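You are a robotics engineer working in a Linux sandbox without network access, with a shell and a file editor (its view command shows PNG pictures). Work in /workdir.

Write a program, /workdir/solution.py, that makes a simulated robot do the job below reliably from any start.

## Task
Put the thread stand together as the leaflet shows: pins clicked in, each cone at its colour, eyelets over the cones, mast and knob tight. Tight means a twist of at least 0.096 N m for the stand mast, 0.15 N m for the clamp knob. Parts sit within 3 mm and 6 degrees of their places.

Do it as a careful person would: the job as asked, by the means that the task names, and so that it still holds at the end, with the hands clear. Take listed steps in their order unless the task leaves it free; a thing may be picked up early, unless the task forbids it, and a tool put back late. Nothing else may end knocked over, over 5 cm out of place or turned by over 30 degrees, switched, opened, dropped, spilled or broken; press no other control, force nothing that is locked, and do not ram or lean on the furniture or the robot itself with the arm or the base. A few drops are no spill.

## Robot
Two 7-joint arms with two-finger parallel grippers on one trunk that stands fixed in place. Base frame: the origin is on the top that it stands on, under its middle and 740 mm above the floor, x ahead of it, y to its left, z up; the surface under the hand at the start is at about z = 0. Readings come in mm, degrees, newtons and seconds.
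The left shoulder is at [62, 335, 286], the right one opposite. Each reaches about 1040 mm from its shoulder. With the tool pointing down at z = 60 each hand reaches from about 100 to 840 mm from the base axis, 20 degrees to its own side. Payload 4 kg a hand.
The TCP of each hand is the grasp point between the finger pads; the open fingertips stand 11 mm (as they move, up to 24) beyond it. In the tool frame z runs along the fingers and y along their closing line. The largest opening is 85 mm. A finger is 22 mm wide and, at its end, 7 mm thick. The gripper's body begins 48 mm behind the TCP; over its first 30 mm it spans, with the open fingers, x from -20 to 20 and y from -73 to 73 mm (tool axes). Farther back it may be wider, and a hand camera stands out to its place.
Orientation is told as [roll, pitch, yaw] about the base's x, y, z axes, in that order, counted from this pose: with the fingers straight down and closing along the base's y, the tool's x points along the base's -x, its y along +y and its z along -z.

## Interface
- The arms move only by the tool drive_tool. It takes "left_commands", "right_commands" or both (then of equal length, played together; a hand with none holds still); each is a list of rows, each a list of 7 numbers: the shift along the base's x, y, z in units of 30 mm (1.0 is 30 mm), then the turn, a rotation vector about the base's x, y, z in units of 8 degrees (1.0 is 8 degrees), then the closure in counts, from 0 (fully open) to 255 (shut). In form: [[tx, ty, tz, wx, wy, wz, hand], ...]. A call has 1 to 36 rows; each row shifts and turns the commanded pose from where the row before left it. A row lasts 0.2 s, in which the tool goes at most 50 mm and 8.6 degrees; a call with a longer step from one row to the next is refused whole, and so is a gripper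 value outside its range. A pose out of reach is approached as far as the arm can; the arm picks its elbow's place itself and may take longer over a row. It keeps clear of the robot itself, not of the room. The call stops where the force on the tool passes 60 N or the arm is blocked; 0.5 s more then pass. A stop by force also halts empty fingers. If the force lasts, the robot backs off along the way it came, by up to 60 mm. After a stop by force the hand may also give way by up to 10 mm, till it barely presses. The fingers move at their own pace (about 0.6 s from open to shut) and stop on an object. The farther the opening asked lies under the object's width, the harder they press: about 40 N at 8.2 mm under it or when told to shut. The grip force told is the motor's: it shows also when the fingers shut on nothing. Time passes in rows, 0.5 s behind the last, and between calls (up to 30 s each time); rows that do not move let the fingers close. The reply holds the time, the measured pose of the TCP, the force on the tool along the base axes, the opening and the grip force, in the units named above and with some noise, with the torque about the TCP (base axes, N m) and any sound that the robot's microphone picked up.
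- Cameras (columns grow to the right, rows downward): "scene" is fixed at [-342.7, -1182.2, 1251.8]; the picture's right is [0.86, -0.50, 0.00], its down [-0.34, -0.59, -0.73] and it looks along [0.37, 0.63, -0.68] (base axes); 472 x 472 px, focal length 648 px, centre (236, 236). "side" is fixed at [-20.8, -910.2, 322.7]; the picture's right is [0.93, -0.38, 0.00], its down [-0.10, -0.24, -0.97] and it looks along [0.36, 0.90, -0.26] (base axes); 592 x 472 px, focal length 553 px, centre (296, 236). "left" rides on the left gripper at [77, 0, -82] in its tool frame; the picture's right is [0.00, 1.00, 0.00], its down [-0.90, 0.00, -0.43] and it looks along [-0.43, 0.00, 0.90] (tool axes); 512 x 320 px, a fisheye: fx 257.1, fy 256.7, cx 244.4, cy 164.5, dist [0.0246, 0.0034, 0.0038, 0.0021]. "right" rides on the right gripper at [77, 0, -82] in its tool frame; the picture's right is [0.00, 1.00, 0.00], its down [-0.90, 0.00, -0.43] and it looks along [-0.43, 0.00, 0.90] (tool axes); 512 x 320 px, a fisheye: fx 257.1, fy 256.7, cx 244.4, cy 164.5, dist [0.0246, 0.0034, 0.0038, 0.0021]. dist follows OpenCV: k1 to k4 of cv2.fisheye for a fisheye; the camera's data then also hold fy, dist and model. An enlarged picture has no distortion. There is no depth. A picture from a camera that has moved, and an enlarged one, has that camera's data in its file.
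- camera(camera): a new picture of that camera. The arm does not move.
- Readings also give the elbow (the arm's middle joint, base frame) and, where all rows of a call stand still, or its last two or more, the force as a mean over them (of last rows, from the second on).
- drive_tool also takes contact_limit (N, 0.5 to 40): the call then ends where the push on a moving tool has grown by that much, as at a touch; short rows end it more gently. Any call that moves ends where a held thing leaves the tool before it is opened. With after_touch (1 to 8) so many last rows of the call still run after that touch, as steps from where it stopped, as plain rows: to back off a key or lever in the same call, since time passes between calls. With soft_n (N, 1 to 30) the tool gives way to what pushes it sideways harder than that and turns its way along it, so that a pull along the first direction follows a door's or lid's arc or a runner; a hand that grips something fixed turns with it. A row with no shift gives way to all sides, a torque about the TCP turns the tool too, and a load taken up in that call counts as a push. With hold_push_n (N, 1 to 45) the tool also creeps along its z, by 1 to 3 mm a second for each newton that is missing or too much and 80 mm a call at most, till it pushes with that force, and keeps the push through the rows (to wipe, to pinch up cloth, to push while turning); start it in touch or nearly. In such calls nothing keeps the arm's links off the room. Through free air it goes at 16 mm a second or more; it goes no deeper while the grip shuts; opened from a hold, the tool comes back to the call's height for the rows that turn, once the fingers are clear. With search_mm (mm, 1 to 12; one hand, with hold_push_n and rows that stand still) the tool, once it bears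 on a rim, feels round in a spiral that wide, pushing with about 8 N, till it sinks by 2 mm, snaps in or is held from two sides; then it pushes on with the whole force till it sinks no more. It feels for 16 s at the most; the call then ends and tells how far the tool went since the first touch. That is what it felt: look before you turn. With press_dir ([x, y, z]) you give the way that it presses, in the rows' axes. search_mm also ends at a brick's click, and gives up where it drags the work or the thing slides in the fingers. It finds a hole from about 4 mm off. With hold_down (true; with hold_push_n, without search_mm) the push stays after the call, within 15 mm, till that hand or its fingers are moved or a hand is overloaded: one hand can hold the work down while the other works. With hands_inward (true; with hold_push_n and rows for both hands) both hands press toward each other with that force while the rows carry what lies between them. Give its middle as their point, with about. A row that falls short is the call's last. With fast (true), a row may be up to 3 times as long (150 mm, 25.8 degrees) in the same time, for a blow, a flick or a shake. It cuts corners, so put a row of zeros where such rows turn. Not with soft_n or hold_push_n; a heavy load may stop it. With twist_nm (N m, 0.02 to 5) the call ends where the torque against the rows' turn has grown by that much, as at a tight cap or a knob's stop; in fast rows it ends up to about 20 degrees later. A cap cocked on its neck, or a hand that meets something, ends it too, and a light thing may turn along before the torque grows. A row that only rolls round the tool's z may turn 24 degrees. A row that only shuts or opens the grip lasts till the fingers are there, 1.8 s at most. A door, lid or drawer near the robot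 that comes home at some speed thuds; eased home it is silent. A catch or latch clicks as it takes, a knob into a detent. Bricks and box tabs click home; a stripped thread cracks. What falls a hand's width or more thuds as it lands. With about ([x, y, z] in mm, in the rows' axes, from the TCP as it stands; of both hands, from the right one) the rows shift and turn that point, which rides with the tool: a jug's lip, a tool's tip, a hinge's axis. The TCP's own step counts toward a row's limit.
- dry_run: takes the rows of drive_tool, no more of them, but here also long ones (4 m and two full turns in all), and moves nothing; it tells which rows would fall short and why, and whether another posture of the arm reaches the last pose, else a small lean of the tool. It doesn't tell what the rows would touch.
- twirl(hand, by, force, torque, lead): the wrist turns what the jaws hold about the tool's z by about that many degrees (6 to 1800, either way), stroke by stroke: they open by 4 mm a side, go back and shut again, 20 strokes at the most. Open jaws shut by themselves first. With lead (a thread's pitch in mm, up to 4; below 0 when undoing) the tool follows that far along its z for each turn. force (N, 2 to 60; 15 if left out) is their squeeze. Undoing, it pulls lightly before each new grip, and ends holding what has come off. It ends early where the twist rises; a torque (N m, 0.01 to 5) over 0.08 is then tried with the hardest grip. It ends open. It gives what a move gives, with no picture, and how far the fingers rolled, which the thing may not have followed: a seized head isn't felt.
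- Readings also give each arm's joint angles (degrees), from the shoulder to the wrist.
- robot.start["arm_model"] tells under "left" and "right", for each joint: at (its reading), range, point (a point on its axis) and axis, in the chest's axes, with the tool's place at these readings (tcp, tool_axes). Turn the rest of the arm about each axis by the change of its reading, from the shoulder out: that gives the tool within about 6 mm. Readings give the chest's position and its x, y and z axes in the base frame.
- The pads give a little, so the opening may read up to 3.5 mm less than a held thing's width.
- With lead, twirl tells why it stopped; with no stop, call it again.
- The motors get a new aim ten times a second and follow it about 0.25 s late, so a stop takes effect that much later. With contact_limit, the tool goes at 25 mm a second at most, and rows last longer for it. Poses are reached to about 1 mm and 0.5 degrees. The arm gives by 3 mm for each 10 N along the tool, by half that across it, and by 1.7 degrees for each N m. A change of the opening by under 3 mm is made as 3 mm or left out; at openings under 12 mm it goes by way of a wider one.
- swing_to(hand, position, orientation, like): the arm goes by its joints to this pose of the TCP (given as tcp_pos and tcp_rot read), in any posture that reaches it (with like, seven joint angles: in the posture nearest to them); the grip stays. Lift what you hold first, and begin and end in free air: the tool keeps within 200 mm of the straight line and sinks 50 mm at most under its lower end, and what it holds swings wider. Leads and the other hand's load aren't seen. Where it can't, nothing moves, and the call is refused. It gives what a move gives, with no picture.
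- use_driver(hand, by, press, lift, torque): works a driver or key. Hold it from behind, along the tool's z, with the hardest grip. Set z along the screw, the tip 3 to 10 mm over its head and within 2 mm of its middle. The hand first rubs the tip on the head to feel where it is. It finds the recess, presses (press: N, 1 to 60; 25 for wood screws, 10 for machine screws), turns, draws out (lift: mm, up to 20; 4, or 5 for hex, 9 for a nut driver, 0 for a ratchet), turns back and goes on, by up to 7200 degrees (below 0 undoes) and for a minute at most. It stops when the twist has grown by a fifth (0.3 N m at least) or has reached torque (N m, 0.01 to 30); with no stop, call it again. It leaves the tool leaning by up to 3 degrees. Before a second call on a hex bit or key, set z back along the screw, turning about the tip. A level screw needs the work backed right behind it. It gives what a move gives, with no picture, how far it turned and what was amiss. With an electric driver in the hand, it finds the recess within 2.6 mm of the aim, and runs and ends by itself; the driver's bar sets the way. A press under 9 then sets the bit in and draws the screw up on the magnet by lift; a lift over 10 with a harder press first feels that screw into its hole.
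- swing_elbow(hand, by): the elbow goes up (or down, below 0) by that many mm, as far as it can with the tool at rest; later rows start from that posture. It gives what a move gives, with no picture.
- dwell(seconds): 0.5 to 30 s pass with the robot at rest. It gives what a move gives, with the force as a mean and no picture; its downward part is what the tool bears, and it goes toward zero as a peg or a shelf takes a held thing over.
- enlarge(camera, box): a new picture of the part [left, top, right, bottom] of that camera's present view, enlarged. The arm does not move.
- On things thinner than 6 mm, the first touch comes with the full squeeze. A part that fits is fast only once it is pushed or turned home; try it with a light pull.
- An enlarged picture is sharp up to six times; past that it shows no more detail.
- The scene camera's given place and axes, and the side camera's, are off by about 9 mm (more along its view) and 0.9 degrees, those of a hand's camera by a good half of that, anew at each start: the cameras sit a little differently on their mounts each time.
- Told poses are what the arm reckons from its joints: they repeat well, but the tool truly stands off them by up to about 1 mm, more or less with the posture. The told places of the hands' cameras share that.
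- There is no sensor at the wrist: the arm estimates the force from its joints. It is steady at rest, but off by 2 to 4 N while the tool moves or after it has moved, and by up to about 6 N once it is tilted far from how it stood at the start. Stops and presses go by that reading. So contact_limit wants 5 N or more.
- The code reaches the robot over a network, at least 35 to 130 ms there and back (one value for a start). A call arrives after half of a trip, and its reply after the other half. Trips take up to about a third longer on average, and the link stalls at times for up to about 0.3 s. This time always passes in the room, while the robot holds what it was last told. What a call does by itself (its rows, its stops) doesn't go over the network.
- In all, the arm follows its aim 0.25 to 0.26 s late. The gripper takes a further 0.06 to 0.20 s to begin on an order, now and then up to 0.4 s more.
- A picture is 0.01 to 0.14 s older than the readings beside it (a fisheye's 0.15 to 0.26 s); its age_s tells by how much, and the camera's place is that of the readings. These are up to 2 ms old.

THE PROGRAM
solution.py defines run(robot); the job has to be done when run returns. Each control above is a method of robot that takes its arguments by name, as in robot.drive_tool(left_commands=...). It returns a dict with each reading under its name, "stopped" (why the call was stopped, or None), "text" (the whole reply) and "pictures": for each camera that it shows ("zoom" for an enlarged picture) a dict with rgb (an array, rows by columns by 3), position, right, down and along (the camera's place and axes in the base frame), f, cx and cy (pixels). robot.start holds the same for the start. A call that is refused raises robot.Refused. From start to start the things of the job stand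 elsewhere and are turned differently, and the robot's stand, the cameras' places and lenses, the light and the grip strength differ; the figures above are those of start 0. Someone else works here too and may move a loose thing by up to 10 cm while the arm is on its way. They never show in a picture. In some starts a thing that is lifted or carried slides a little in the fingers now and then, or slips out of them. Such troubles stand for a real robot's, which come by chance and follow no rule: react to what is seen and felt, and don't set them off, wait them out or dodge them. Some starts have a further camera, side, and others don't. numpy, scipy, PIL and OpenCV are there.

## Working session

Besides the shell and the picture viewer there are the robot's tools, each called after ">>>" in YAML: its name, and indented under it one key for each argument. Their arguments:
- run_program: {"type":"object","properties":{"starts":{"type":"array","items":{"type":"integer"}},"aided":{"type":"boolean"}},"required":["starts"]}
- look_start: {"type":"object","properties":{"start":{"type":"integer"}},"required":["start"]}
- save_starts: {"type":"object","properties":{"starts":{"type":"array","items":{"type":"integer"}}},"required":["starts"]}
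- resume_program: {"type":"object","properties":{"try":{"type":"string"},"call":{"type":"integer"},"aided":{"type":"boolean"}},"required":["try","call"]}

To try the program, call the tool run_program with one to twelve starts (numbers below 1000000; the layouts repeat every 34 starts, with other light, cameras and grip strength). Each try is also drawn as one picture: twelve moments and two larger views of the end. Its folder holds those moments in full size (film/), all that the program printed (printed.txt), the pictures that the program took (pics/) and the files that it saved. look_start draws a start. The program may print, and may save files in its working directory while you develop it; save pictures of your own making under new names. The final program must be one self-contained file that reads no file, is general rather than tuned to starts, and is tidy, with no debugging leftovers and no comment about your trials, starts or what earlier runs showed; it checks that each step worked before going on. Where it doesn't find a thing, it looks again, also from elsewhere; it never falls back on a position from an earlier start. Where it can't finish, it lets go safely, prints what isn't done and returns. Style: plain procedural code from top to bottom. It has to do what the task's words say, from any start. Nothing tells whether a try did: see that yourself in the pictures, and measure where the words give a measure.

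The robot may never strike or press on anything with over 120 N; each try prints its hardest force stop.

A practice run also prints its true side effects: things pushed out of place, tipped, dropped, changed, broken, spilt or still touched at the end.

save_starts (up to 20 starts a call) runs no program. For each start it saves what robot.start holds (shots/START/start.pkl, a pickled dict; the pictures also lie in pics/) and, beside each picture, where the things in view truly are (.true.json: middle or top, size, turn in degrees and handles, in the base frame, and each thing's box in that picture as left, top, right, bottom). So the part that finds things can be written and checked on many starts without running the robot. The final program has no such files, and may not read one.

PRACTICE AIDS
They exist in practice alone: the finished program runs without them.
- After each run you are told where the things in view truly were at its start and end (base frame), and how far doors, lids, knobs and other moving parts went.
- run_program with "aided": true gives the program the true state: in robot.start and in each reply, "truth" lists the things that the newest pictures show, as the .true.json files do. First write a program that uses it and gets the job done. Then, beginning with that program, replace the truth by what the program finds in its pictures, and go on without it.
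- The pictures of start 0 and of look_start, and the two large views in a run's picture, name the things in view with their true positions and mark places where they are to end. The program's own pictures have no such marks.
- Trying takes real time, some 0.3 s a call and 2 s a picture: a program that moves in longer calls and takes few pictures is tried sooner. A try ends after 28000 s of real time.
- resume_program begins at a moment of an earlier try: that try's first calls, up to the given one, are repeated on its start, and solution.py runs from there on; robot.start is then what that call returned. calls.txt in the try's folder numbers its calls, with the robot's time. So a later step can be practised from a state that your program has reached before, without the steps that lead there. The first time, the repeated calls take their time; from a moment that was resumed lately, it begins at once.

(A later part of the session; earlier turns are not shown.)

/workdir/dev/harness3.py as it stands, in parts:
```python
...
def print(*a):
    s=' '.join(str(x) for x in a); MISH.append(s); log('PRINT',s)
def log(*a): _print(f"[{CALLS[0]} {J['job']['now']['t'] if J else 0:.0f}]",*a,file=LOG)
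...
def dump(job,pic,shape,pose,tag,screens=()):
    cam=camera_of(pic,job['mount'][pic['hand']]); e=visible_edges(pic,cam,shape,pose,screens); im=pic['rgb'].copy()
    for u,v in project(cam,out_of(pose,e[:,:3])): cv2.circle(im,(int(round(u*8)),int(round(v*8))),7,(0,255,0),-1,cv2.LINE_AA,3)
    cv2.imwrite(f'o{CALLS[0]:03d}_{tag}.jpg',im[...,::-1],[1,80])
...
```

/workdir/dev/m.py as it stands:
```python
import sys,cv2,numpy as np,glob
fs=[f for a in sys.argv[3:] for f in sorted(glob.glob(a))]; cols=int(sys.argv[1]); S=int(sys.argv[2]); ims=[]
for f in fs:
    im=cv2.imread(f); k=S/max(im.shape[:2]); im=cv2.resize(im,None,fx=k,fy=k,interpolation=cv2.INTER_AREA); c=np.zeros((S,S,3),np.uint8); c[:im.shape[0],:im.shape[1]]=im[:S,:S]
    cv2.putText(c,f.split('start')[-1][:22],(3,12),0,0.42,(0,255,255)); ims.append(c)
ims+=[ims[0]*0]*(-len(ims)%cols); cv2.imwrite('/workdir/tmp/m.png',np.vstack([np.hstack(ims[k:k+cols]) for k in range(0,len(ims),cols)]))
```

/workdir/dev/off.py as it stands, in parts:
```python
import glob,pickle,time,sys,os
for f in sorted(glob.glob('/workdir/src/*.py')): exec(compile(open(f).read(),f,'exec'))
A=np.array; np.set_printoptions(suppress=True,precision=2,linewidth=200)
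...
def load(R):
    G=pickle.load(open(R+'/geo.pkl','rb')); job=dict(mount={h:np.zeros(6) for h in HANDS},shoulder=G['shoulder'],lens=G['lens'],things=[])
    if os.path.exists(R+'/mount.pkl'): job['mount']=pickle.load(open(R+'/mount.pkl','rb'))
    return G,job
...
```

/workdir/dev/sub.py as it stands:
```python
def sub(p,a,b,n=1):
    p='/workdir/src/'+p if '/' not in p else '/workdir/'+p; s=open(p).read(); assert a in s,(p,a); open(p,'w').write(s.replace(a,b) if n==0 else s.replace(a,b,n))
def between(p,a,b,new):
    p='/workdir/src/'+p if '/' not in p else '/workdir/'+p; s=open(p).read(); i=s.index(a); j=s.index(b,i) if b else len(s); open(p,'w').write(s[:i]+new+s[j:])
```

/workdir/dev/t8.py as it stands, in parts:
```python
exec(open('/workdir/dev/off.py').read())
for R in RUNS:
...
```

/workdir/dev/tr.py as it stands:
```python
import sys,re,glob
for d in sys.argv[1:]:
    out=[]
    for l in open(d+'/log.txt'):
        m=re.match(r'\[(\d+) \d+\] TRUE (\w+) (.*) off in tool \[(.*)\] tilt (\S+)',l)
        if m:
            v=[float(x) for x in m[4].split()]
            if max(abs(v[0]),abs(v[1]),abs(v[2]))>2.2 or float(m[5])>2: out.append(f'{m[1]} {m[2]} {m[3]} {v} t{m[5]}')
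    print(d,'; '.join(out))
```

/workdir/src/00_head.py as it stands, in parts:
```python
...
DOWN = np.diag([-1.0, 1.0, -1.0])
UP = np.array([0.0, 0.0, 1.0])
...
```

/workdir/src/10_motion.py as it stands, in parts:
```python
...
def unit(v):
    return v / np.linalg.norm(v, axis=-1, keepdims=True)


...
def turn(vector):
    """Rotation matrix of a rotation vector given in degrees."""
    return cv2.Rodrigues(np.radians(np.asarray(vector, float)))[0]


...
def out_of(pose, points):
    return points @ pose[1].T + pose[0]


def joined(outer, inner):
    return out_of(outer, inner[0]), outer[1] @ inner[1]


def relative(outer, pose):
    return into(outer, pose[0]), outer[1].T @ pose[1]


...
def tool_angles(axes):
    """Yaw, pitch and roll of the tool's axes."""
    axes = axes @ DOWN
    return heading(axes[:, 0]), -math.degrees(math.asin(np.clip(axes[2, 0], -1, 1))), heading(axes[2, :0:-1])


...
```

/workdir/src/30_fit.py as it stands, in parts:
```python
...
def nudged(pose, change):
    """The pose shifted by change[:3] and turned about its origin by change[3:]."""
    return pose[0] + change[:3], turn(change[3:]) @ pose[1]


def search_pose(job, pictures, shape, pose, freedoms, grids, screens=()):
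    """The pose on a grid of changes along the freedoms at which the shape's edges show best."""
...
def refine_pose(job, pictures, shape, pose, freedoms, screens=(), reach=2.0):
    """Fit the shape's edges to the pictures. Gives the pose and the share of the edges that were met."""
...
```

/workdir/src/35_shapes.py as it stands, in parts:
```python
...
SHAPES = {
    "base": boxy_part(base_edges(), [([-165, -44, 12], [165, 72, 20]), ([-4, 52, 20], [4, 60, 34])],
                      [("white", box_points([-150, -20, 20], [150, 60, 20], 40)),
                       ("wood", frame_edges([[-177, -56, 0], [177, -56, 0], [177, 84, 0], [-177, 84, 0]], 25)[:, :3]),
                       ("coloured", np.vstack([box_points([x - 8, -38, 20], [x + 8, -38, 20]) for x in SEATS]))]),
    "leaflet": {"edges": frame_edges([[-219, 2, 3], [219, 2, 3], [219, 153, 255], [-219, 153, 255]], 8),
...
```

```bash
cd /workdir && W=165 dev/L 024_start13 | sed -n '/pad at the green/,/pad at the yellow/p' | grep -E "PICK|PRINT|left t|picked|TRUE" | head -20; W=165 dev/L 024_start13 | sed -n '/== the mast/,$p' | head -24; echo; W=165 dev/L 024_start10 | tail -9; W=165 dev/L 024_start8 | sed -n '/== the guide/,$p' | head -12
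```

```text
[222 322] PICK pad right [651.6 -254.6 0. ] yaw,pitch [180. -0.]
[231 340] picked r [651.7 -253.5 124.6] [-0.1 -0.1 179.8] F[-0.9 1.3 -0.3] op 52.8/3.3 q[4, 48, -4, 67, 4, 65, -10] grip [0. 0. 21.8]
[232 340] TRUE lifted pad off in tool [0.3 0.5 1.3] tilt 0
[233 343] PRINT the pad at the green mark: the pad slipped out of the right hand
[243 364] PICK pad left [124.9 -84.2 0. ] yaw,pitch [90. -0.]
[254 384] PRINT the pad at the green mark: the pad slipped out of the left hand
[261 395] PICK pad left [127.5 -82.4 0. ] yaw,pitch [90. -0.]
[273 414] picked l [127.6 -81.6 124. ] [-0.3 0. 90.3] F[2.4 1. -1.2] op 52.8/2.9 q[55, 33, -37, 106, 26, 48, -16] grip [-0.2 0. 21.9]
[274 414] TRUE lifted pad off in tool [0.6 0.7 0.6] tilt 0
[280 420] TRUE over pad off in tool [0.8 0. 0.9] tilt 0
[620 914] ===== the mast
[621 919] PICK mast right [494.6 -354.4 6. ] yaw,pitch [180. -0.]
[623 921] fit mast [495.3 -354.1 6. ] -90.2 d [0.7 0.4 0. ] share 0.83
[624 926] drive r [494.9 -354.4 186.9] [0. 0.1 -180. ] F[0. 1.3 0.3] op 35.7/0.0 q[-4, 24, -2, 99, 0, 56, 2] []
[625 926] fit mast [494.7 -354.2 6. ] -90.2 d [-0.6 -0.2 0. ] share 0.89
[626 927] drive r [495. -354.4 187.1] [0. 0.2 -180. ] F[0.1 1.4 0.2] op 35.7/0.2 q[-4, 24, -2, 99, 0, 56, 2] []
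[633 936] picked r [493.7 -354.5 290.5] [-0.1 0.2 -180. ] F[-0.4 3. -1.3] op 15.9/36.8 q[-4, 18, -1, 87, 0, 74, 2] grip [0.1 -0. 182.7]
[636 940] fit base [321.1 31.6 0. ] -90.1 d [-0.5 0.1 0. ] share 1.00
[638 942] fit ring [376.4 30.2 34. ] 0.0 d [-0.7 -1.3 0. ] share 1.00
[639 943] over [375.9 29.7 220.2] release [375.9 29.7 202.7]
[646 949] drive r [370.9 27.7 217.5] [0.6 1.5 -134.9] F[-0.3 2.3 0.5] op 15.9/36.5 q[36, 27, -18, 89, 10, 63, -13] ['touch@7']
[653 957] drive r [376.6 30. 217.3] [0. 0.3 -134.8] F[0.5 1.7 0.3] op 15.9/36.7 q[36, 28, -18, 87, 10, 65, -11] ['touch@7']
[658 962] drive r [375.5 30.9 217.4] [0. 0.3 -134.8] F[-0.8 1.5 0.4] op 15.9/36.8 q[36, 28, -18, 87, 9, 65, -12] ['touch@7']
[665 970] drive r [375.2 30.6 217. ] [0.1 -0.1 -134.8] F[-1.9 0.4 -0.4] op 15.9/36.8 q[36, 29, -18, 86, 10, 65, -12] ['touch@7']
[672 977] drive r [374.8 28.6 217.3] [0. 0.4 -134.8] F[-1.9 0. 0. ] op 15.9/36.8 q[36, 28, -18, 87, 9, 65, -11] ['touch@6']
[676 982] drive r [376.4 29.2 217.2] [0.1 -0.1 -135.3] F[-0.2 2. 0. ] op 15.9/37.2 q[36, 29, -18, 86, 9, 65, -12] ['touch@7']
[683 989] drive r [376.4 29.4 217.2] [0. 0.4 -134.8] F[0.1 1.1 0.7] op 15.9/36.7 q[36, 28, -18, 87, 9, 65, -11] ['touch@7']
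[690 997] drive r [377.4 30.3 217.3] [0. 0.4 -134.8] F[0.6 1.8 0.7] op 15.9/36.9 q[36, 28, -18, 87, 9, 65, -11] ['touch@7']
[697 1004] drive r [378. 33.3 217.2] [-0.4 -0.2 -134.8] F[0. 1.3 0.5] op 15.9/36.7 q[36, 29, -18, 86, 9, 66, -11] ['touch@7']
[704 1012] drive r [374. 32.9 217.2] [0.3 0.4 -134.8] F[-0.3 0.4 0.8] op 15.9/36.9 q[37, 28, -18, 87, 10, 65, -12] ['touch@8']
[708 1017] drive r [373.3 29.8 217.3] [-0.2 0.3 -134.8] F[-2.2 1.2 1. ] op 15.9/37.2 q[36, 28, -18, 87, 9, 65, -12] ['touch@7']
[715 1024] drive r [372.4 29.8 217.3] [0.4 -0.1 -134.8] F[0.2 0.6 1.4] op 15.9/36.7 q[37, 28, -18, 87, 10, 65, -12] ['touch@6']
[719 1028] drive r [375.1 26.2 217.3] [-0.2 0.4 -134.8] F[-0.3 0.6 0.7] op 15.9/36.8 q[36, 28, -18, 88, 9, 64, -11] ['touch@7']
[726 1036] drive r [377.1 26.9 217.3] [-0.2 0.4 -135.3] F[-0.1 0.1 -0.5] op 15.9/36.6 q[36, 28, -18, 87, 9, 65, -11] ['touch@8']

[231 352] ===== the pad at the green mark
[233 356] swing l [395.2 389.3 429.9] [0. -0.1 -170. ] F[-1.2 2. 0.7] op 85.2/0.1 q[-6, 3, 4, 80, 0, 96, 0] []
[234 360] PICK pad left [182.3 -337.2 0. ] yaw,pitch [135. -0.]
[234 360] PRINT the pad at the green mark: the left hand has no clear way
[234 360] PICK pad left [182.3 -337.2 0. ] yaw,pitch [135. -0.]
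[234 360] PRINT the pad at the green mark: the left hand has no clear way
[234 360] PICK pad left [182.3 -337.2 0. ] yaw,pitch [135. -0.]
[234 360] PRINT the pad at the green mark: the left hand has no clear way
[234 360] PRINT not done: the pad at the green mark
[539 913] ===== the guide bar
[541 919] swing r [379.8 -213.8 429.8] [0.2 0. -159.9] F[-0.6 -1. 1.2] op 31.6/0.1 q[23, 3, 4, 80, 0, 96, 0] []
[541 919] PICK bar right [485.4 1.1 0. ] yaw,pitch [-177.5 -0. ]
[543 922] fit bar [484.6 -0.6 0. ] -87.8 d [-0.8 -1.8 0. ] share 0.99
[544 927] drive r [458.6 -1.6 32.7] [0. -0.2 -178.1] F[0.9 -1.2 2. ] op 35.6/0.1 q[38, 46, -1, 91, 0, 42, -38] ['touch@23']
[545 928] PRINT the guide bar: the fingers met something on their way to the bar
[552 940] PICK bar right [484.1 -0.1 0. ] yaw,pitch [-177.9 -0. ]
[554 944] fit bar [485.1 -0.9 0. ] -87.9 d [1. -0.8 0. ] share 0.98
[555 950] drive r [461.2 -2.4 24.5] [-0.1 -0.1 -177.7] F[0.3 -0.4 1. ] op 36.4/0.0 q[48, 48, 15, 91, -16, 42, -23] []
[556 950] fit bar [484.6 -0.5 0. ] -87.9 d [-0.5 0.3 0. ] share 0.98
[557 951] drive r [461.3 -2.3 24.8] [-0.1 -0.1 -177.7] F[0.3 -0.4 1.2] op 36.4/0.0 q[48, 47, 15, 91, -16, 42, -23] []
[564 959] picked r [459.8 -1.4 128.5] [-0.1 -0.1 -177.7] F[-0.6 -1.4 -0.4] op 14.0/42.8 q[50, 38, 19, 87, -14, 56, -25] grip [24.5 -0. 25.7]
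```

```bash
cd /workdir && cat > dev/pk.py <<'E'
import sys,re,collections
R=collections.defaultdict(list)
for d in sys.argv[1:]:
    name=None;n=None
    for l in open(d+'/log.txt'):
        if '=====' in l: name=l.split('the ')[1].split(' at')[0].strip().split()[-1]
        if '  over ' in l: n=0; seat=None; R[name].append(0); on=True
        elif n is not None and ' drive ' in l and on:
            if 'force on the tool' in l: R[name][-1]+=1
            else: on=False
for k,v in R.items(): print(k,v)
E
python3 dev/pk.py runs/024_*; ls runs/024_start13 | grep -E "o(6[3-9]|70)" | head -20
```

```text
pin [1, 0, 0, 1, 0, 1, 1, 1, 0, 0, 0, 1, 0, 0, 0, 0, 1, 1, 0, 1, 0, 0, 0, 0, 0, 0, 0, 0, 0, 0, 0, 0, 0, 1, 4, 0, 1, 1, 0, 0]
pad [2, 6, 2, 0, 0, 0, 0, 1, 0, 0, 0, 0, 4, 0, 0, 0, 0, 0, 0, 0, 0, 0, 0, 0, 4, 0, 3, 0, 0, 0, 7, 0, 0, 0, 0]
insert [0, 0, 5, 5, 0, 0, 0, 0, 0, 0, 4, 0, 0, 3, 0, 4, 0, 0, 0, 0, 0, 2, 0, 0, 0, 0, 2, 0, 0, 0, 0, 0]
cone [0, 0, 0, 0, 0, 0, 0, 0, 0, 0, 0, 0, 0, 0, 0, 0, 0, 0, 0, 0, 0, 0, 0, 0, 0, 0, 0, 0, 0]
mast [4, 2, 15, 15, 15, 0, 0, 0, 0]
bar [1, 0, 0, 2, 0, 0]
knob [7, 0, 4, 0, 2]
o634_held.jpg
o636_base.jpg
o638_ring.jpg
o640_held.jpg
```

```bash
cd /workdir && python3 dev/m.py 3 480 runs/024_start13/{o625_mast,o634_held,o640_held,o638_ring,o232_held}.jpg runs/024_start11/o663_held.jpg; W=150 dev/L 024_start13 | sed -n '/^\[23[0-4] /p;/^\[25[0-4] /p'
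```

```text
[231 340] picked r [651.7 -253.5 124.6] [-0.1 -0.1 179.8] F[-0.9 1.3 -0.3] op 52.8/3.3 q[4, 48, -4, 67, 4, 65, -10] grip [0. 0. 21.8]
[232 340] TRUE lifted pad off in tool [0.3 0.5 1.3] tilt 0
[233 343] drive r [602. -153.3 228.7] [0.3 -0.2 -167.4] F[1.3 -0.3 1.2] op 51.6/0.0 q[14, 39, -8, 64, 5, 76, -9] ['heard: thud', 'stopped in row 7 (ri
[233 343] PRINT the pad at the green mark: the pad slipped out of the right hand
[254 384] drive l [126.4 -83.9 52.1] [0. 0.1 90. ] F[0.7 -1.1 -2.2] op 51.9/0.0 q[64, 39, -24, 110, 26, 35, -15] ['stopped in row 6 (left hand): the h
[254 384] PRINT the pad at the green mark: the pad slipped out of the left hand
```

View /workdir/tmp/m.png

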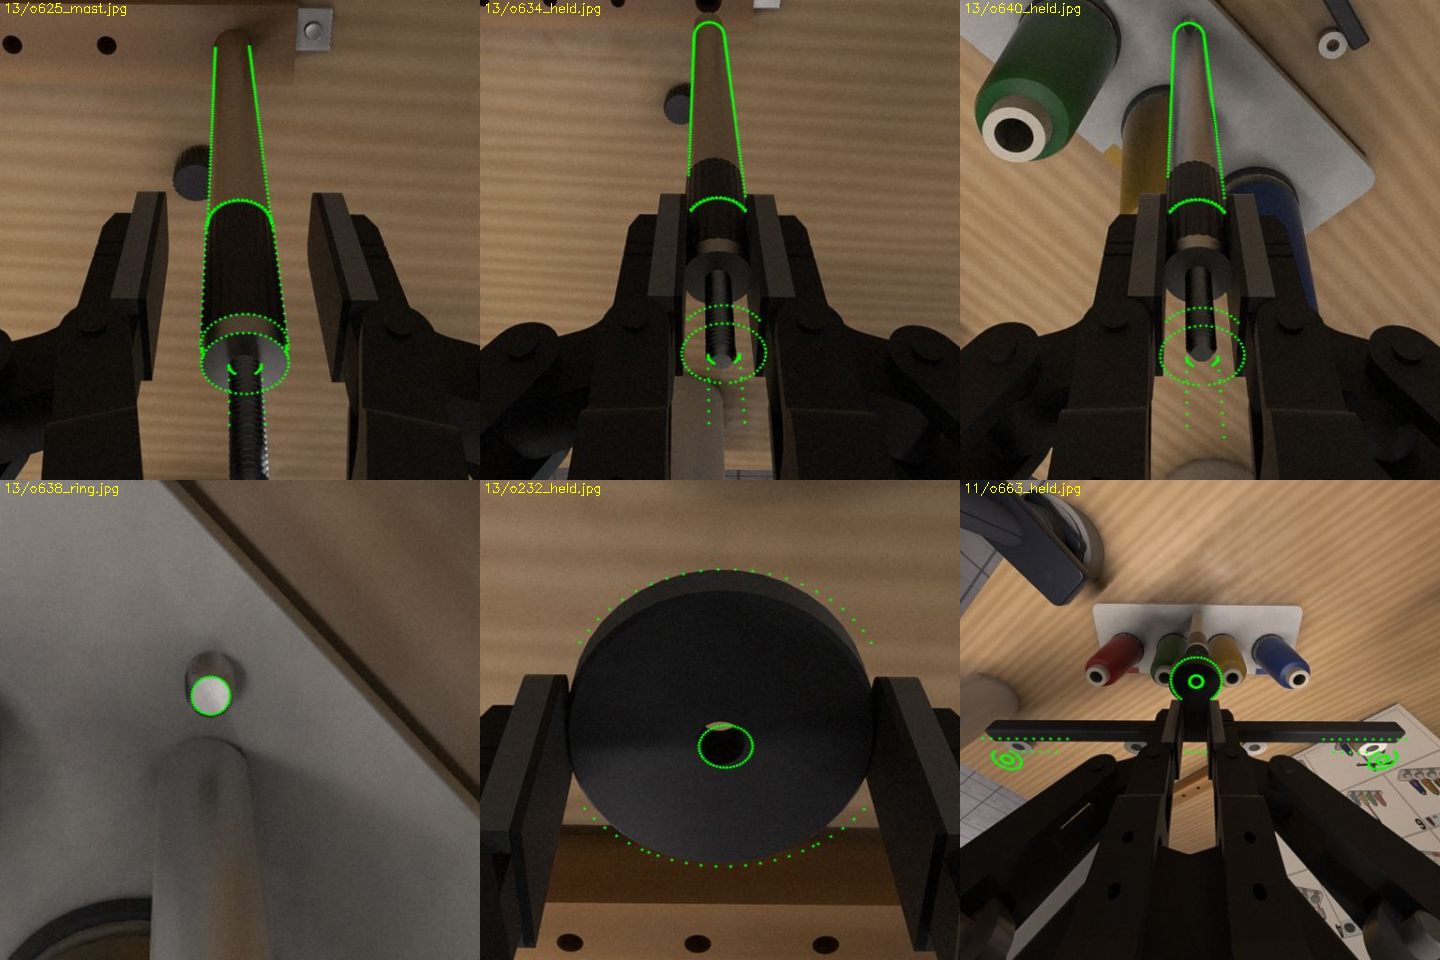

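```bash
cd /workdir
cat dev/off.py | head -30; grep -l "row 4 (.* hand): the held thing" runs/024_*/log.txt; df -h /workdir | tail -1; du -sh runs
cat > dev/h1.py <<'E'
import sys,glob,pickle,re,collections; sys.path.insert(0,'/workdir/dev')
exec(''.join(open(f).read() for f in sorted(glob.glob('/workdir/src/*.py'))))
np.set_printoptions(suppress=True,precision=2,linewidth=200)
R=collections.defaultdict(list)
for f in sorted(glob.glob('/workdir/runs/024_start*/held*.pkl')):
    D=pickle.load(open(f,'rb')); pic=D['pic']; job={'mount':D['mount']}; k=D['kind']; sh=SHAPES[k]; T=pic['tool']
    if D['tag']!='lifted': continue
    P=joined(T,D['grip'])
    if k=='pad': P=(P[0],T[1]@np.diag([1,(pic['opening']+0.3)/57.8,1])@DOWN@turn([0,tool_angles(T[1])[1]*0,0]) if abs(tool_angles(T[1])[1])<2 else P[1])
    X=np.r_[T[1][:,0],0,0,0];Y=np.r_[T[1][:,1],0,0,0];Z=np.r_[0,0,-1,0,0,0]
    p1,s1=refine_pose(job,[pic],sh,P,np.array([X,Y]),reach=2.5)
    p2,s2=refine_pose(job,[pic],sh,p1,np.array([X,Y,Z]),reach=1.5)
    R[k.split()[-1]].append((f.split('_')[1].replace('/held',':')[5:-4],(p1[0]-P[0])@T[1],s1,(p2[0]-P[0])@T[1],s2))
for k,v in R.items():
    a=np.array([np.r_[e[1][:2],e[2],e[3],e[4]] for e in v]); print(k,len(v),'median',np.median(a,0),'mad',1.48*np.median(abs(a-np.median(a,0)),0))
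pickle.dump(R,open('/workdir/tmp/h1.pkl','wb'))
E
python3 dev/h1.py
```

```text
import glob,pickle,time,sys,os
for f in sorted(glob.glob('/workdir/src/*.py')): exec(compile(open(f).read(),f,'exec'))
A=np.array; np.set_printoptions(suppress=True,precision=2,linewidth=200)
def up(x,y,z=0,yaw=0): return (A([x,y,z],float),turn([0,0,yaw]))
RUNS=sorted(glob.glob('/workdir/runs/019_*'))
def load(R):
    G=pickle.load(open(R+'/geo.pkl','rb')); job=dict(mount={h:np.zeros(6) for h in HANDS},shoulder=G['shoulder'],lens=G['lens'],things=[])
    if os.path.exists(R+'/mount.pkl'): job['mount']=pickle.load(open(R+'/mount.pkl','rb'))
    return G,job
def tbase(G):
    t=[t for t in G['truth'] if t['name']=='stand base'][0]; R=turn([0,0,t['yaw']]); return (A([*t['centre'][:2],0])-14*R[:,1],R)
def overlay(job,pic,shape,pose,im=None,col=(0,255,0)):
    cam=camera_of(pic,job['mount'][pic['hand']]); e=visible_edges(pic,cam,shape,pose,()); im=pic['rgb'].copy() if im is None else im
    for u,v in project(cam,out_of(pose,e[:,:3])): cv2.circle(im,(int(round(u*8)),int(round(v*8))),5,col,-1,cv2.LINE_AA,3)
    return im
def mont(ims,cols,path='/workdir/tmp/m.png',scale=1):
    ims=[np.dstack([i]*3) if i.ndim==2 else i for i in ims]; ims=[np.clip(i*255,0,255).astype(np.uint8) if i.dtype!=np.uint8 else i for i in ims]
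    ims+=[ims[0]*0]*(-len(ims)%cols); M=np.vstack([np.hstack(ims[k:k+cols]) for k in range(0,len(ims),cols)])
    cv2.imwrite(path,cv2.resize(M,None,fx=scale,fy=scale,interpolation=cv2.INTER_AREA)[...,::-1])
runs/024_start1/log.txt
runs/024_start6/log.txt
runs/024_start8/log.txt
/dev/vda        252G  3.6G   78G   5% /
2.1G	runs
pin 40 median [ 0.21 -0.09  0.79 -0.3  -0.11  0.49  0.87] mad [0.37 0.52 0.16 0.55 0.5  0.39 0.09]
pad 36 median [ 0.63 -0.27  0.75 -0.21 -0.27  1.06  0.95] mad [0.43 0.67 0.15 0.48 0.57 0.71 0.07]
insert 32 median [ 0.3  -0.15  0.97  0.35 -0.13 -0.01  0.98] mad [0.43 0.54 0.03 0.45 0.52 0.44 0.02]
cone 30 median [ 0.27 -0.37  0.86  0.32 -0.36 -0.14  0.89] mad [0.3  1.04 0.07 0.49 1.05 0.2  0.05]
mast 7 median [ 0.03 -0.09  0.68 -0.21 -0.1   0.31  0.68] mad [0.41 0.18 0.16 0.61 0.16 0.38 0.11]
bar 6 median [-0.29  0.07  0.9  -0.22  0.07 -0.09  0.94] mad [0.08 0.75 0.1  0.16 0.65 0.5  0.02]
knob 5 median [ 0.19  0.12  0.9   0.67  0.12 -0.35  0.96] mad [0.61 0.79 0.02 0.54 0.79 0.84 0.04]
```

```bash
cd /workdir && cat > dev/h2.py <<'E'
import pickle,collections,numpy as np,re
R=pickle.load(open('/workdir/tmp/h1.pkl','rb')); S=collections.defaultdict(list)
for k,v in R.items():
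    for n,p1,s1,p2,s2 in v:
        st,c=n.split(':'); h=pickle.load(open(f'/workdir/runs/024_start{st}/held{c}.pkl','rb'))['pic']['hand'][0]
        S[st,h].append((int(c),f"{k[:3]}{p2[0]:+.1f},{p2[1]:+.1f},{p2[2]:+.1f}"))
for k in sorted(S)[:14]: print(k,' '.join(e for _,e in sorted(S[k])))
E
python3 dev/h2.py
```

```text
('1', 'l') pad+0.3,-1.2,-0.0 pad-0.2,+0.7,+1.6
('1', 'r') pin+0.6,-0.7,-0.6 pin-0.2,-0.1,+0.6 pin-0.3,-0.4,+0.5 pin-0.7,-0.4,-0.1
('10', 'r') pin-0.2,+0.2,+1.3 pin+1.2,-0.4,-0.5 pin+0.3,-0.6,+0.0 pin+0.9,-0.7,-0.6 pad-0.2,-0.5,+0.7
('11', 'l') ins-0.2,-0.3,+0.3 con-0.0,-0.2,-0.2 con-0.1,-1.0,-0.3 con+0.1,-0.4,+0.4 con+0.8,-0.6,-0.4
('11', 'r') pin-0.0,-1.2,+0.2 pin+0.3,-1.1,+0.5 pin+0.2,-1.1,+0.7 pin-0.5,-0.7,+0.8 pad-0.3,-1.1,+0.9 pad+0.5,-1.6,+0.9 pad-0.2,-1.2,+1.0 pad-0.6,-0.7,+2.6 ins+0.6,-1.3,-0.6 ins+1.6,-1.4,-0.6 ins+0.8,-1.4,+0.1 mas+0.3,-0.2,+0.2 bar-0.1,-1.1,-0.3 kno+0.0,-1.1,+0.2
('12', 'l') pad+0.1,+0.0,+0.5 pad-0.7,-0.4,+1.6 ins-0.1,-0.2,-0.0 ins+0.3,-0.3,+0.2 ins+0.2,-0.5,+0.1 con+0.5,-0.7,-0.3 con+0.7,-0.3,-0.3 con+0.3,-0.6,-0.0 bar-0.2,-0.7,-0.7
('12', 'r') pin-0.7,+0.1,+0.4 pin-0.4,+0.3,+1.7 pin+0.1,+0.2,+0.3 pin-0.9,+0.2,+1.3 pad+0.6,+0.5,+1.3 pad-0.2,+0.6,+0.9 ins-0.8,+0.7,+1.0 con+0.6,+0.5,+0.1 mas-0.2,+1.2,+0.3 kno+0.3,+0.7,-0.4
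('13', 'l') pad+0.1,-1.3,+0.5 ins+0.1,-0.5,+0.3 ins+0.4,-0.2,-0.3 ins+0.5,+0.3,-0.7 con+0.8,-0.2,-0.2 con+0.2,-0.4,+0.1 con+0.8,+0.4,-0.4 con+0.3,-0.5,+0.0
('13', 'r') pin-0.7,-0.2,+0.4 pin-0.4,-0.4,+0.7 pin-0.4,-0.2,+1.0 pin-0.5,-0.5,+0.6 pad-0.1,-0.5,+1.5 pad-0.8,-0.8,+1.6 pad-0.2,-0.6,+1.2 pad-1.1,-0.3,+3.1 ins+0.4,-0.5,+0.3 mas-0.6,-0.4,+0.6
('3', 'l') pad-0.2,-0.3,+1.1 pad-0.7,-0.3,+1.7 ins+0.8,+1.5,-0.0 con-1.5,+1.9,-0.3 con-0.0,+0.7,+0.1 con+0.3,+2.0,-0.2 con+0.3,+1.1,-0.2
('3', 'r') pin-1.1,+1.1,+0.7 pin-0.9,+0.5,+0.2 pin-0.5,+0.8,+1.0 pin+0.1,+0.0,+0.3 pad-0.2,+0.4,+0.4 pad+0.7,-0.1,+0.8 ins+0.1,+0.5,+0.3 ins+0.7,+0.6,-0.4 ins+1.6,+0.2,-0.7 mas-0.1,-0.2,+0.6 bar-0.3,+0.0,-0.0 kno+1.1,+0.1,+0.6
('4', 'l') ins+0.3,+0.2,-0.0 ins-0.1,-0.4,+0.0 ins-0.3,+0.6,+0.1 con-0.3,-0.8,+0.5 con+0.3,+0.5,-0.2 con-0.3,-0.6,-0.2 con+0.2,+0.1,+0.6 bar-0.6,+0.1,+0.4 kno+0.7,+1.2,-1.3
('4', 'r') pin-0.1,+0.0,+0.2 pin-1.4,-0.1,+1.1 pin-0.3,+0.3,+1.0 pin-0.8,+0.5,+0.5 pad-0.3,+0.2,+0.4 pad-0.5,+0.5,+0.9 pad-0.3,+0.0,+1.2 pad-2.7,+0.6,+3.5 ins+0.4,+0.1,+1.0 mas-0.7,-0.1,-0.2
('6', 'l') pad-0.2,-2.0,+1.0 pad-0.5,-1.7,+1.3 pad-1.3,-0.2,+2.2 ins+1.0,-0.5,+0.0 con-0.1,-1.2,-0.1 con+0.3,-0.5,-0.1
```

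```bash
cd /workdir
cat > dev/h3.py <<'E'
exec(open('/workdir/dev/off.py').read())
import collections
def fit_held(job,pic,kind,grip,mode):
    sh=SHAPES[kind]; T=pic['tool']; P=joined(T,grip)
    if kind=='pad': P=(P[0],T[1]@np.diag([1,(pic['opening']+0.3)/57.8,1])@T[1].T@P[1])
    X=np.r_[T[1][:,0],0,0,0];Y=np.r_[T[1][:,1],0,0,0];Z=np.r_[0,0,-1,0,0,0]
    c=out_of(T,A([0,0,12.])); RY=np.r_[np.radians(np.cross(T[1][:,1],P[0]-c)),T[1][:,1]]; RX=np.r_[np.radians(np.cross(T[1][:,0],P[0]-c)),T[1][:,0]]
    p=search_pose(job,[pic],sh,P,A([Y,Z,RY]),[np.arange(-2,2.1,1),np.arange(-4,24,1.),np.arange(-15,16,3.) if kind=='bar' else [0.]])
    p1,s1=refine_pose(job,[pic],sh,p,A([X,Y,Z]),reach=1.5)
    p2,s2=refine_pose(job,[pic],sh,p1,A([X,Y,Z,RY]),reach=1.5)
    p3,s3=refine_pose(job,[pic],sh,p2,A([X,Y,Z,RY,RX]),reach=1.)
    def d(p):
        z=unit(p[1][:,2]); z0=unit(P[1][:,2]); return np.r_[(p[0]-P[0])@T[1],np.degrees(np.cross(z0,z))@T[1][:,:2]]
    return [d(p1),d(p2),d(p3)],[s1,s2,s3]
R=collections.defaultdict(list)
for f in sorted(glob.glob('/workdir/runs/024_start*/held*.pkl')):
    D=pickle.load(open(f,'rb')); pic=D['pic']; job={'mount':D['mount']}; k=D['kind']
    d,s=fit_held(job,pic,k,D['grip'],0)
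    R[k.split()[-1],D['tag']].append((f.split('_')[1].replace('/held',':')[5:-4],d,s))
pickle.dump(R,open('/workdir/tmp/h3.pkl','wb'))
for k,v in sorted(R.items()):
    for m in range(3):
        a=np.array([np.r_[e[1][m],e[2][m]] for e in v]); print(k,m,'med',np.median(a,0),'mad',(1.48*np.median(abs(a-np.median(a,0)),0))[:5],'minshare %.2f'%a[:,5].min()) if k[1]=='over' else 0
for k,v in sorted(R.items()):
    for n,d,s in v:
        if abs(d[0][2])>2.5 or s[0]<.6 or abs(d[1][4])>3: print(k,n,d[0][:3],'%.2f'%s[0],d[1][[0,2,4]],'%.2f'%s[1])
E
time python3 dev/h3.py
```

```text
('bar', 'over') 0 med [-0.07 -0.04  0.05  0.    0.    0.92] mad [0.55 0.84 0.35 0.   0.  ] minshare 0.61
('bar', 'over') 1 med [ 0.27 -0.04 -0.52  0.    0.51  0.92] mad [0.75 0.63 0.69 0.   0.66] minshare 0.76
('bar', 'over') 2 med [ 0.22  0.01 -0.51 -0.05  0.46  0.95] mad [0.65 0.76 0.63 0.15 0.53] minshare 0.94
('cone', 'over') 0 med [ 0.12 -0.28 -0.3   0.    0.    0.87] mad [0.68 0.82 0.3  0.   0.  ] minshare 0.42
('cone', 'over') 1 med [ 0.15 -0.28 -0.26  0.   -0.05  0.88] mad [0.71 0.84 0.4  0.   0.12] minshare 0.48
('cone', 'over') 2 med [ 0.16 -0.38 -0.29  0.04 -0.04  0.9 ] mad [0.79 0.62 0.36 0.22 0.13] minshare 0.86
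('insert', 'over') 0 med [ 0.15 -0.31 -0.1   0.    0.    0.95] mad [0.62 0.63 0.32 0.   0.  ] minshare 0.90
('insert', 'over') 1 med [ 0.16 -0.31 -0.05  0.    0.09  0.95] mad [0.62 0.63 0.31 0.   0.09] minshare 0.90
('insert', 'over') 2 med [ 0.15 -0.3  -0.04 -0.01  0.09  0.96] mad [0.63 0.62 0.3  0.14 0.09] minshare 0.89
('knob', 'over') 0 med [ 0.33  0.32 -0.96  0.    0.    0.94] mad [0.35 0.1  0.06 0.   0.  ] minshare 0.92
('knob', 'over') 1 med [ 0.41  0.34 -1.   -0.   -0.5   0.92] mad [0.44 0.06 0.03 0.   0.36] minshare 0.87
('knob', 'over') 2 med [ 0.46  0.47 -0.92 -1.24 -1.69  0.86] mad [0.42 0.17 0.34 0.32 1.25] minshare 0.85
('mast', 'over') 0 med [ 0.44 -0.2   0.22  0.    0.    0.64] mad [1.02 0.58 1.45 0.   0.  ] minshare 0.41
('mast', 'over') 1 med [ 0.58 -0.2  -0.1   0.    0.04  0.67] mad [1.32 0.62 1.75 0.   0.23] minshare 0.43
('mast', 'over') 2 med [ 0.66  0.15 -0.16 -0.01 -0.01  0.86] mad [1.37 0.34 0.64 0.39 0.32] minshare 0.51
('pad', 'over') 0 med [ 0.1  -0.34  0.89  0.    0.    0.95] mad [0.48 0.75 0.59 0.   0.  ] minshare 0.85
('pad', 'over') 1 med [ 0.03 -0.34  0.97  0.   -0.2   0.96] mad [0.45 0.75 0.76 0.   0.23] minshare 0.85
('pad', 'over') 2 med [ 0.02 -0.34  0.92 -0.07 -0.2   0.96] mad [0.44 0.76 0.82 0.19 0.28] minshare 0.84
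('pin', 'over') 0 med [-0.29 -0.2   0.33  0.    0.    0.89] mad [0.53 0.62 0.6  0.   0.  ] minshare 0.29
('pin', 'over') 1 med [-0.24 -0.2   0.56  0.    0.09  0.9 ] mad [0.6  0.6  0.46 0.   0.17] minshare 0.33
('pin', 'over') 2 med [-0.27 -0.17  0.42  0.    0.04  0.94] mad [0.47 0.46 0.32 0.15 0.12] minshare 0.32
('bar', 'lifted') 11:657 [ 0.62 -0.85  0.09] 0.84 [ 0.95 -0.74  3.75] 0.88
('bar', 'over') 11:663 [ 3.24 -0.7  -6.48] 0.61 [ 1.84 -3.75 13.07] 0.76
('cone', 'lifted') 6:517 [-0.26 -0.74  0.39] 0.34 [-0.22 -0.09 -0.31] 0.37
('cone', 'lifted') 8:475 [-0.07 -1.19  0.42] 0.43 [-0.91  0.35 -0.56] 0.48
('cone', 'over') 11:500 [-1.16 -0.94  4.58] 0.87 [-1.37  4.57 -0.12] 0.90
('cone', 'over') 8:478 [ 0.17  0.07 -1.05] 0.42 [ 0.07 -1.85 -0.61] 0.48
('mast', 'lifted') 11:602 [0.25 0.   0.6 ] 0.57 [0.39 0.78 0.14] 0.58
('mast', 'lifted') 13:634 [-0.76 -0.45 20.91] 0.91 [-0.26 21.6   0.33] 0.93
('mast', 'lifted') 3:571 [-0.39 -0.18  1.3 ] 0.60 [-0.33  1.2   0.01] 0.60
('mast', 'over') 11:608 [ 1.05 -1.03 -0.68] 0.41 [ 1.65 -0.59  0.2 ] 0.43
('mast', 'over') 13:640 [ 1.15 -0.2  16.44] 0.47 [ 1.66 16.26  0.14] 0.47
('mast', 'over') 13:739 [-0.81 -0.7  12.55] 0.44 [-1.23 12.3  -0.19] 0.45
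('mast', 'over') 13:845 [-0.7  -0.28 11.92] 0.41 [ 0.11 13.06  0.53] 0.44
('pad', 'over') 1:232 [ 1.   -1.23  3.34] 0.91 [ 0.99  3.36 -0.06] 0.91
('pad', 'over') 11:236 [ 0.16 -1.2   2.97] 0.93 [0.29 2.8  0.3 ] 0.92
('pin', 'lifted') 11:138 [ 0.09 -1.26  0.81] 0.56 [-0.71  3.08  0.93] 0.56
('pin', 'over') 1:113 [-0.65  0.31 13.75] 0.29 [-1.02 15.21  0.59] 0.33
('pin', 'over') 11:178 [-0.35 -1.1  15.67] 0.48 [ 0.61 12.88 -0.85] 0.51
('pin', 'over') 13:147 [-0.35 -0.97 11.3 ] 0.45 [-1.86 14.66  1.04] 0.51
('pin', 'over') 3:107 [-1.31  0.82 14.47] 0.31 [-3.48 19.81  1.81] 0.49
real	0m20.047s
user	0m18.092s
sys	0m1.867s
```

```bash
cd /workdir && python3 dev/m.py 4 380 runs/024_start1/o113_held.jpg runs/024_start3/o107_held.jpg runs/024_start11/o178_held.jpg runs/024_start13/o147_held.jpg runs/024_start6/o517_held.jpg runs/024_start8/o475_held.jpg runs/024_start11/o608_held.jpg runs/024_start11/o138_held.jpg
```

```text
(no output)
```

View /workdir/tmp/m.png

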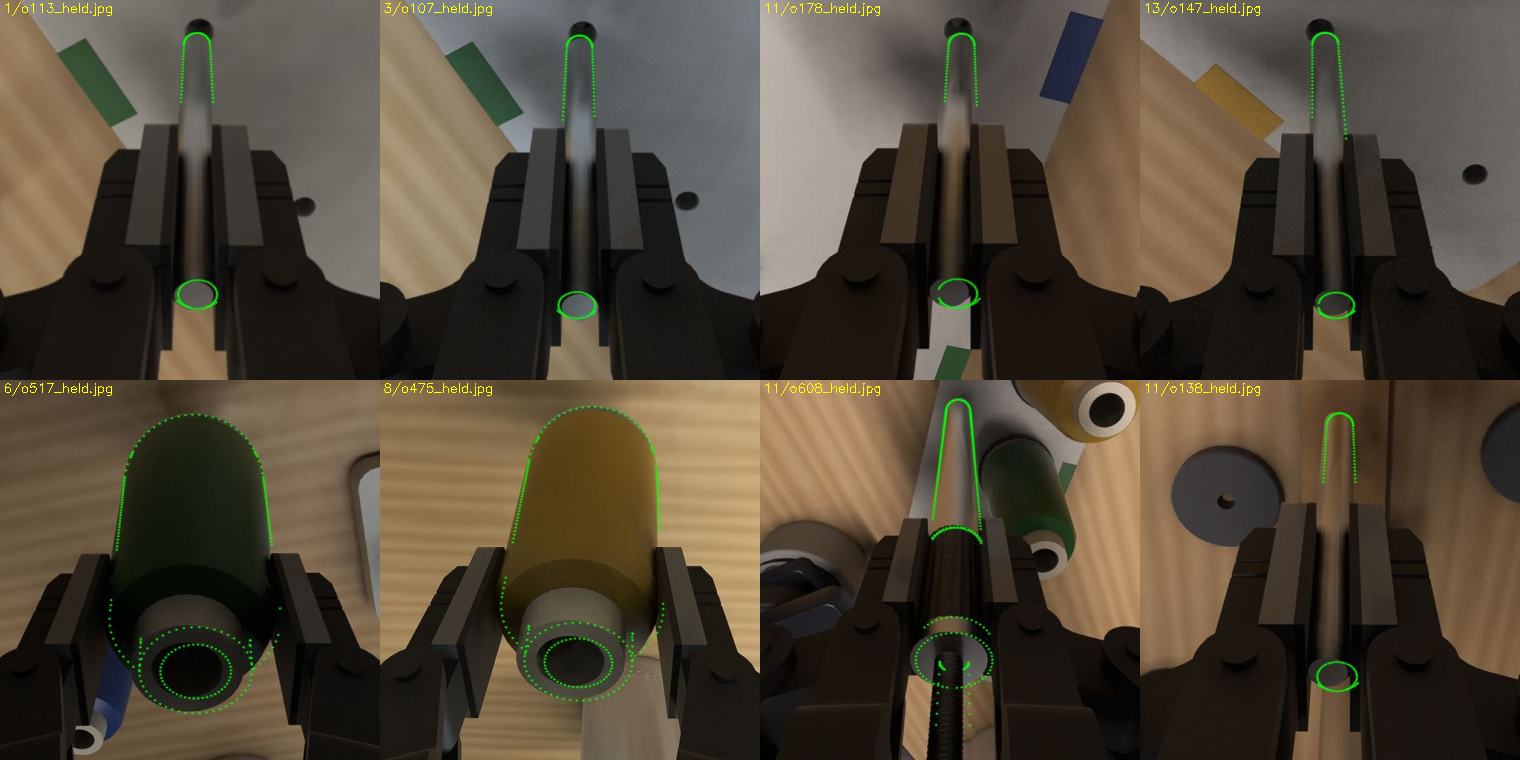

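```bash
cd /workdir && python3 - <<'E'
import sys; sys.path.insert(0,'dev')
from sub import *
between('30_fit.py','def search_pose','    changes =','''def about(axis, point, pose):
    """The freedom of a pose to turn round an axis through a point."""
    return np.r_[np.radians(np.cross(axis, pose[0] - point)), axis]


def search_pose(job, pictures, shape, pose, freedoms, grids, screens=()):
    """The pose on a grid of changes along the freedoms at which the shape's edges show best."""
''')
E
cat > src/65_grip.py <<'E'


def fit_held(job, picture, kind, grip):
    """How a thing sits in the hand, also after sliding down or tipping in the fingers, and the share of its edges met."""
    tool, shape = picture["tool"], SHAPES[kind]
    was = joined(tool, grip)
    squash = tool[1] @ np.diag([1.0, min(1.0, picture["opening"] / 57.5) if kind == "pad" else 1.0, 1.0]) @ tool[1].T
    was, pinch = (was[0], squash @ was[1]), out_of(tool, np.array([0.0, 0.0, 12.0]))
    across, aside, down = np.pad([tool[1][:, 0], tool[1][:, 1], -UP], [(0, 0), (0, 3)])
    tips = [about(tool[1][:, k], pinch, was) for k in (1, 0)]
    best = (was, -1.0)
    for slide in np.arange(0.0, 33.0, 4.0):
        grids = [np.arange(-2.0, 2.1, 0.5), np.arange(-3.0, 3.1, 0.5), np.arange(-21.0, 22.0, 3.0) if kind == "bar" else [0.0]]
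        pose = search_pose(job, [picture], shape, nudged(was, slide * down), np.array([aside, down, tips[0]]), grids)
        pose, _ = refine_pose(job, [picture], shape, pose, np.array([across, aside, down, tips[1]]), reach=1.5)
        pose, share = refine_pose(job, [picture], shape, pose, np.array([across, aside, down, *tips]), reach=1.5)
        best = max(best, (pose, share), key=lambda entry: entry[1])
        if best[1] > 0.8:
            break
    axes = Rotation.from_matrix(np.linalg.inv(squash) @ best[0][1]).as_matrix()
    return relative(tool, (best[0][0], axes)), best[1]
E
cat > dev/h4.py <<'E'
exec(open('/workdir/dev/off.py').read())
import collections
R=collections.defaultdict(list); last=None
def dif(a,b): return np.r_[b[0]-a[0],np.degrees(np.cross(a[1][:,2],b[1][:,2]))[:2]]
for f in sorted(glob.glob('/workdir/runs/024_start*/held*.pkl')):
    D=pickle.load(open(f,'rb')); pic=D['pic']; job={'mount':D['mount']}; k=D['kind']; n=f.split('_')[1].replace('/held',':')[5:-4]
    g0=D['grip'] if D['tag']=='lifted' else last
    g,s=fit_held(job,pic,k,g0); last=g; d=dif(g0,g)
    R[k.split()[-1],D['tag']].append(np.r_[d,s])
    if s<.75 or abs(d[:3]).max()>(2.5 if D['tag']=='lifted' else 1.) or abs(d[3:]).max()>2: print(k,D['tag'],n,d,'%.2f'%s)
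for k,v in sorted(R.items()):
    a=A(v); print(k,'med',np.median(a,0),'mad',(1.48*np.median(abs(a-np.median(a,0)),0))[:5])
E
time python3 dev/h4.py
```

```text
pad over 1:232 [ 0.62 -0.07  3.47  0.03 -0.11] 0.90
pad over 1:271 [-1.52 -2.07 -0.2   0.11 -0.15] 0.98
pin lifted 11:075 [-3.74 -1.   10.48 -0.44  0.43] 0.74
pin over 11:081 [ 0.52  0.2  -2.57 -0.08 -0.92] 0.59
pin over 11:111 [-0.05  0.01 -0.73  0.02 -0.15] 0.67
pin lifted 11:138 [-0.07 -0.96  1.51 -0.25  0.33] 0.70
pin over 11:144 [-0.26  0.19 -1.04  0.03 -0.24] 0.73
pin over 11:178 [ 0.2  -0.59  0.03  0.12  0.13] 0.66
pad over 11:236 [-0.15  0.39  1.87 -0.1   0.28] 0.90
red cone over 11:500 [-1.3  -0.84  4.98  0.09  0.02] 0.90
green cone over 11:524 [-1.28 -0.24  0.28 -0.07  0.2 ] 0.90
bar lifted 11:657 [ 1.06 -0.95 -0.97 -0.2   3.85] 0.94
bar over 11:663 [ 0.57  0.33 -2.43 -0.19  9.02] 0.93
insert over 12:380 [-1.53 -0.13 -0.31  0.1   0.02] 0.94
mast over 12:548 [ 1.24 -0.41 -0.65  0.01  0.37] 0.96
bar over 12:576 [-0.47  0.13  1.08 -0.03 -0.09] 0.96
knob over 12:606 [ 0.08 -0.14 -0.62 -2.32  0.71] 0.96
insert over 13:450 [-0.91 -1.37  0.    0.08 -0.08] 0.91
insert over 13:505 [-1.04 -1.81  0.14  0.11  0.01] 0.91
yellow cone over 13:586 [-0.41 -2.11  1.38  0.3   0.09] 0.88
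blue cone over 13:609 [-0.37 -1.3  -0.12  0.05  0.27] 0.86
mast lifted 13:634 [-0.33 -0.31 21.55 -0.05  0.3 ] 0.92
mast over 13:640 [-2.17 -0.79  2.82  0.33 -0.41] 0.63
mast over 13:739 [-3.81 -0.48 37.72 -0.03  0.25] 0.61
mast over 13:845 [-1.2  -0.2  10.41  0.22 -0.01] 0.60
insert over 3:393 [ 0.31 -1.9  -0.29  0.17  0.04] 0.92
red cone over 3:470 [ 0.99 -1.69 -0.15  0.1   0.08] 0.93
yellow cone over 3:521 [ 0.92 -1.94 -0.12  0.12  0.08] 0.88
blue cone over 3:546 [ 0.2  -1.38 -0.16  0.08  0.16] 0.87
knob lifted 3:631 [ 0.99  0.21  0.52 -0.96 -2.15] 1.00
red cone over 4:424 [ 0.02  1.01 -0.24  0.03  0.02] 0.92
yellow cone over 4:475 [ 0.54  1.26 -0.08  0.08  0.2 ] 0.90
bar over 4:561 [ 1.83  0.69  0.21 -0.11  0.03] 0.94
pin over 6:079 [-0.03 -0.39 -0.1   0.1  -0.01] 0.73
pad over 6:316 [-0.81 -1.46  0.71  0.05 -0.09] 0.93
insert over 6:396 [ 0.44 -1.15 -0.21 -0.    0.2 ] 0.95
pad over 7:272 [ 0.96  0.39 -1.14 -0.02  0.54] 0.88
pad over 7:333 [ 0.73 -1.13  0.26 -0.07  0.12] 0.97
insert over 7:440 [ 1.29 -1.21 -0.24 -0.01  0.05] 0.89
green cone over 7:537 [ 1.18 -0.67 -0.51 -0.01  0.22] 0.90
yellow cone over 7:561 [ 1.79 -0.92 -0.19  0.04  0.15] 0.91
blue cone over 7:585 [ 1.76 -1.25 -0.02  0.01  0.13] 0.90
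knob lifted 7:670 [ 1.1   0.34 -0.57 -2.89  0.32] 0.94
insert over 8:353 [-0.71  1.58 -0.13 -0.09  0.01] 0.92
blue cone over 8:501 [-0.55  1.07  0.19 -0.03  0.18] 0.90
('bar', 'lifted') med [-0.01  0.12 -0.54 -0.04  0.45  0.95] mad [0.79 0.5  0.57 0.17 0.52]
('bar', 'over') med [ 0.19  0.08 -0.01 -0.02 -0.02  0.95] mad [0.35 0.25 0.3  0.09 0.11]
('cone', 'lifted') med [ 0.22 -0.15 -0.25 -0.   -0.15  0.94] mad [0.58 0.76 0.26 0.2  0.14]
('cone', 'over') med [ 0.07 -0.24 -0.12  0.04  0.15  0.9 ] mad [0.91 1.03 0.28 0.05 0.08]
('insert', 'lifted') med [ 0.35 -0.1  -0.02 -0.03  0.03  0.98] mad [0.46 0.51 0.41 0.09 0.12]
('insert', 'over') med [-0.09 -0.14 -0.09  0.01  0.02  0.96] mad [0.5  0.43 0.25 0.09 0.06]
('knob', 'lifted') med [ 0.4   0.34 -0.42 -0.96 -1.03  0.94] mad [0.42 0.22 0.57 0.97 1.66]
('knob', 'over') med [ 0.06 -0.03 -0.51  0.17  0.07  0.92] mad [0.54 0.49 0.21 0.21 0.53]
('mast', 'lifted') med [-0.06  0.12 -0.13  0.23 -0.11  0.95] mad [0.79 0.78 0.2  0.32 0.07]
('mast', 'over') med [ 0.37 -0.32  0.01  0.02  0.09  0.87] mad [1.3  0.4  0.66 0.04 0.1 ]
('pad', 'lifted') med [-0.2  -0.28  1.17 -0.   -0.29  0.96] mad [0.46 0.58 0.62 0.21 0.24]
('pad', 'over') med [ 0.14 -0.07 -0.12 -0.11  0.12  0.96] mad [0.55 0.35 0.23 0.15 0.1 ]
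('pin', 'lifted') med [-0.3  -0.12  0.53 -0.07  0.01  0.91] mad [0.44 0.33 0.37 0.2  0.15]
('pin', 'over') med [ 0.04 -0.04 -0.16  0.01  0.01  0.95] mad [0.28 0.34 0.38 0.12 0.14]
real	0m17.372s
user	0m16.607s
sys	0m0.967s
```

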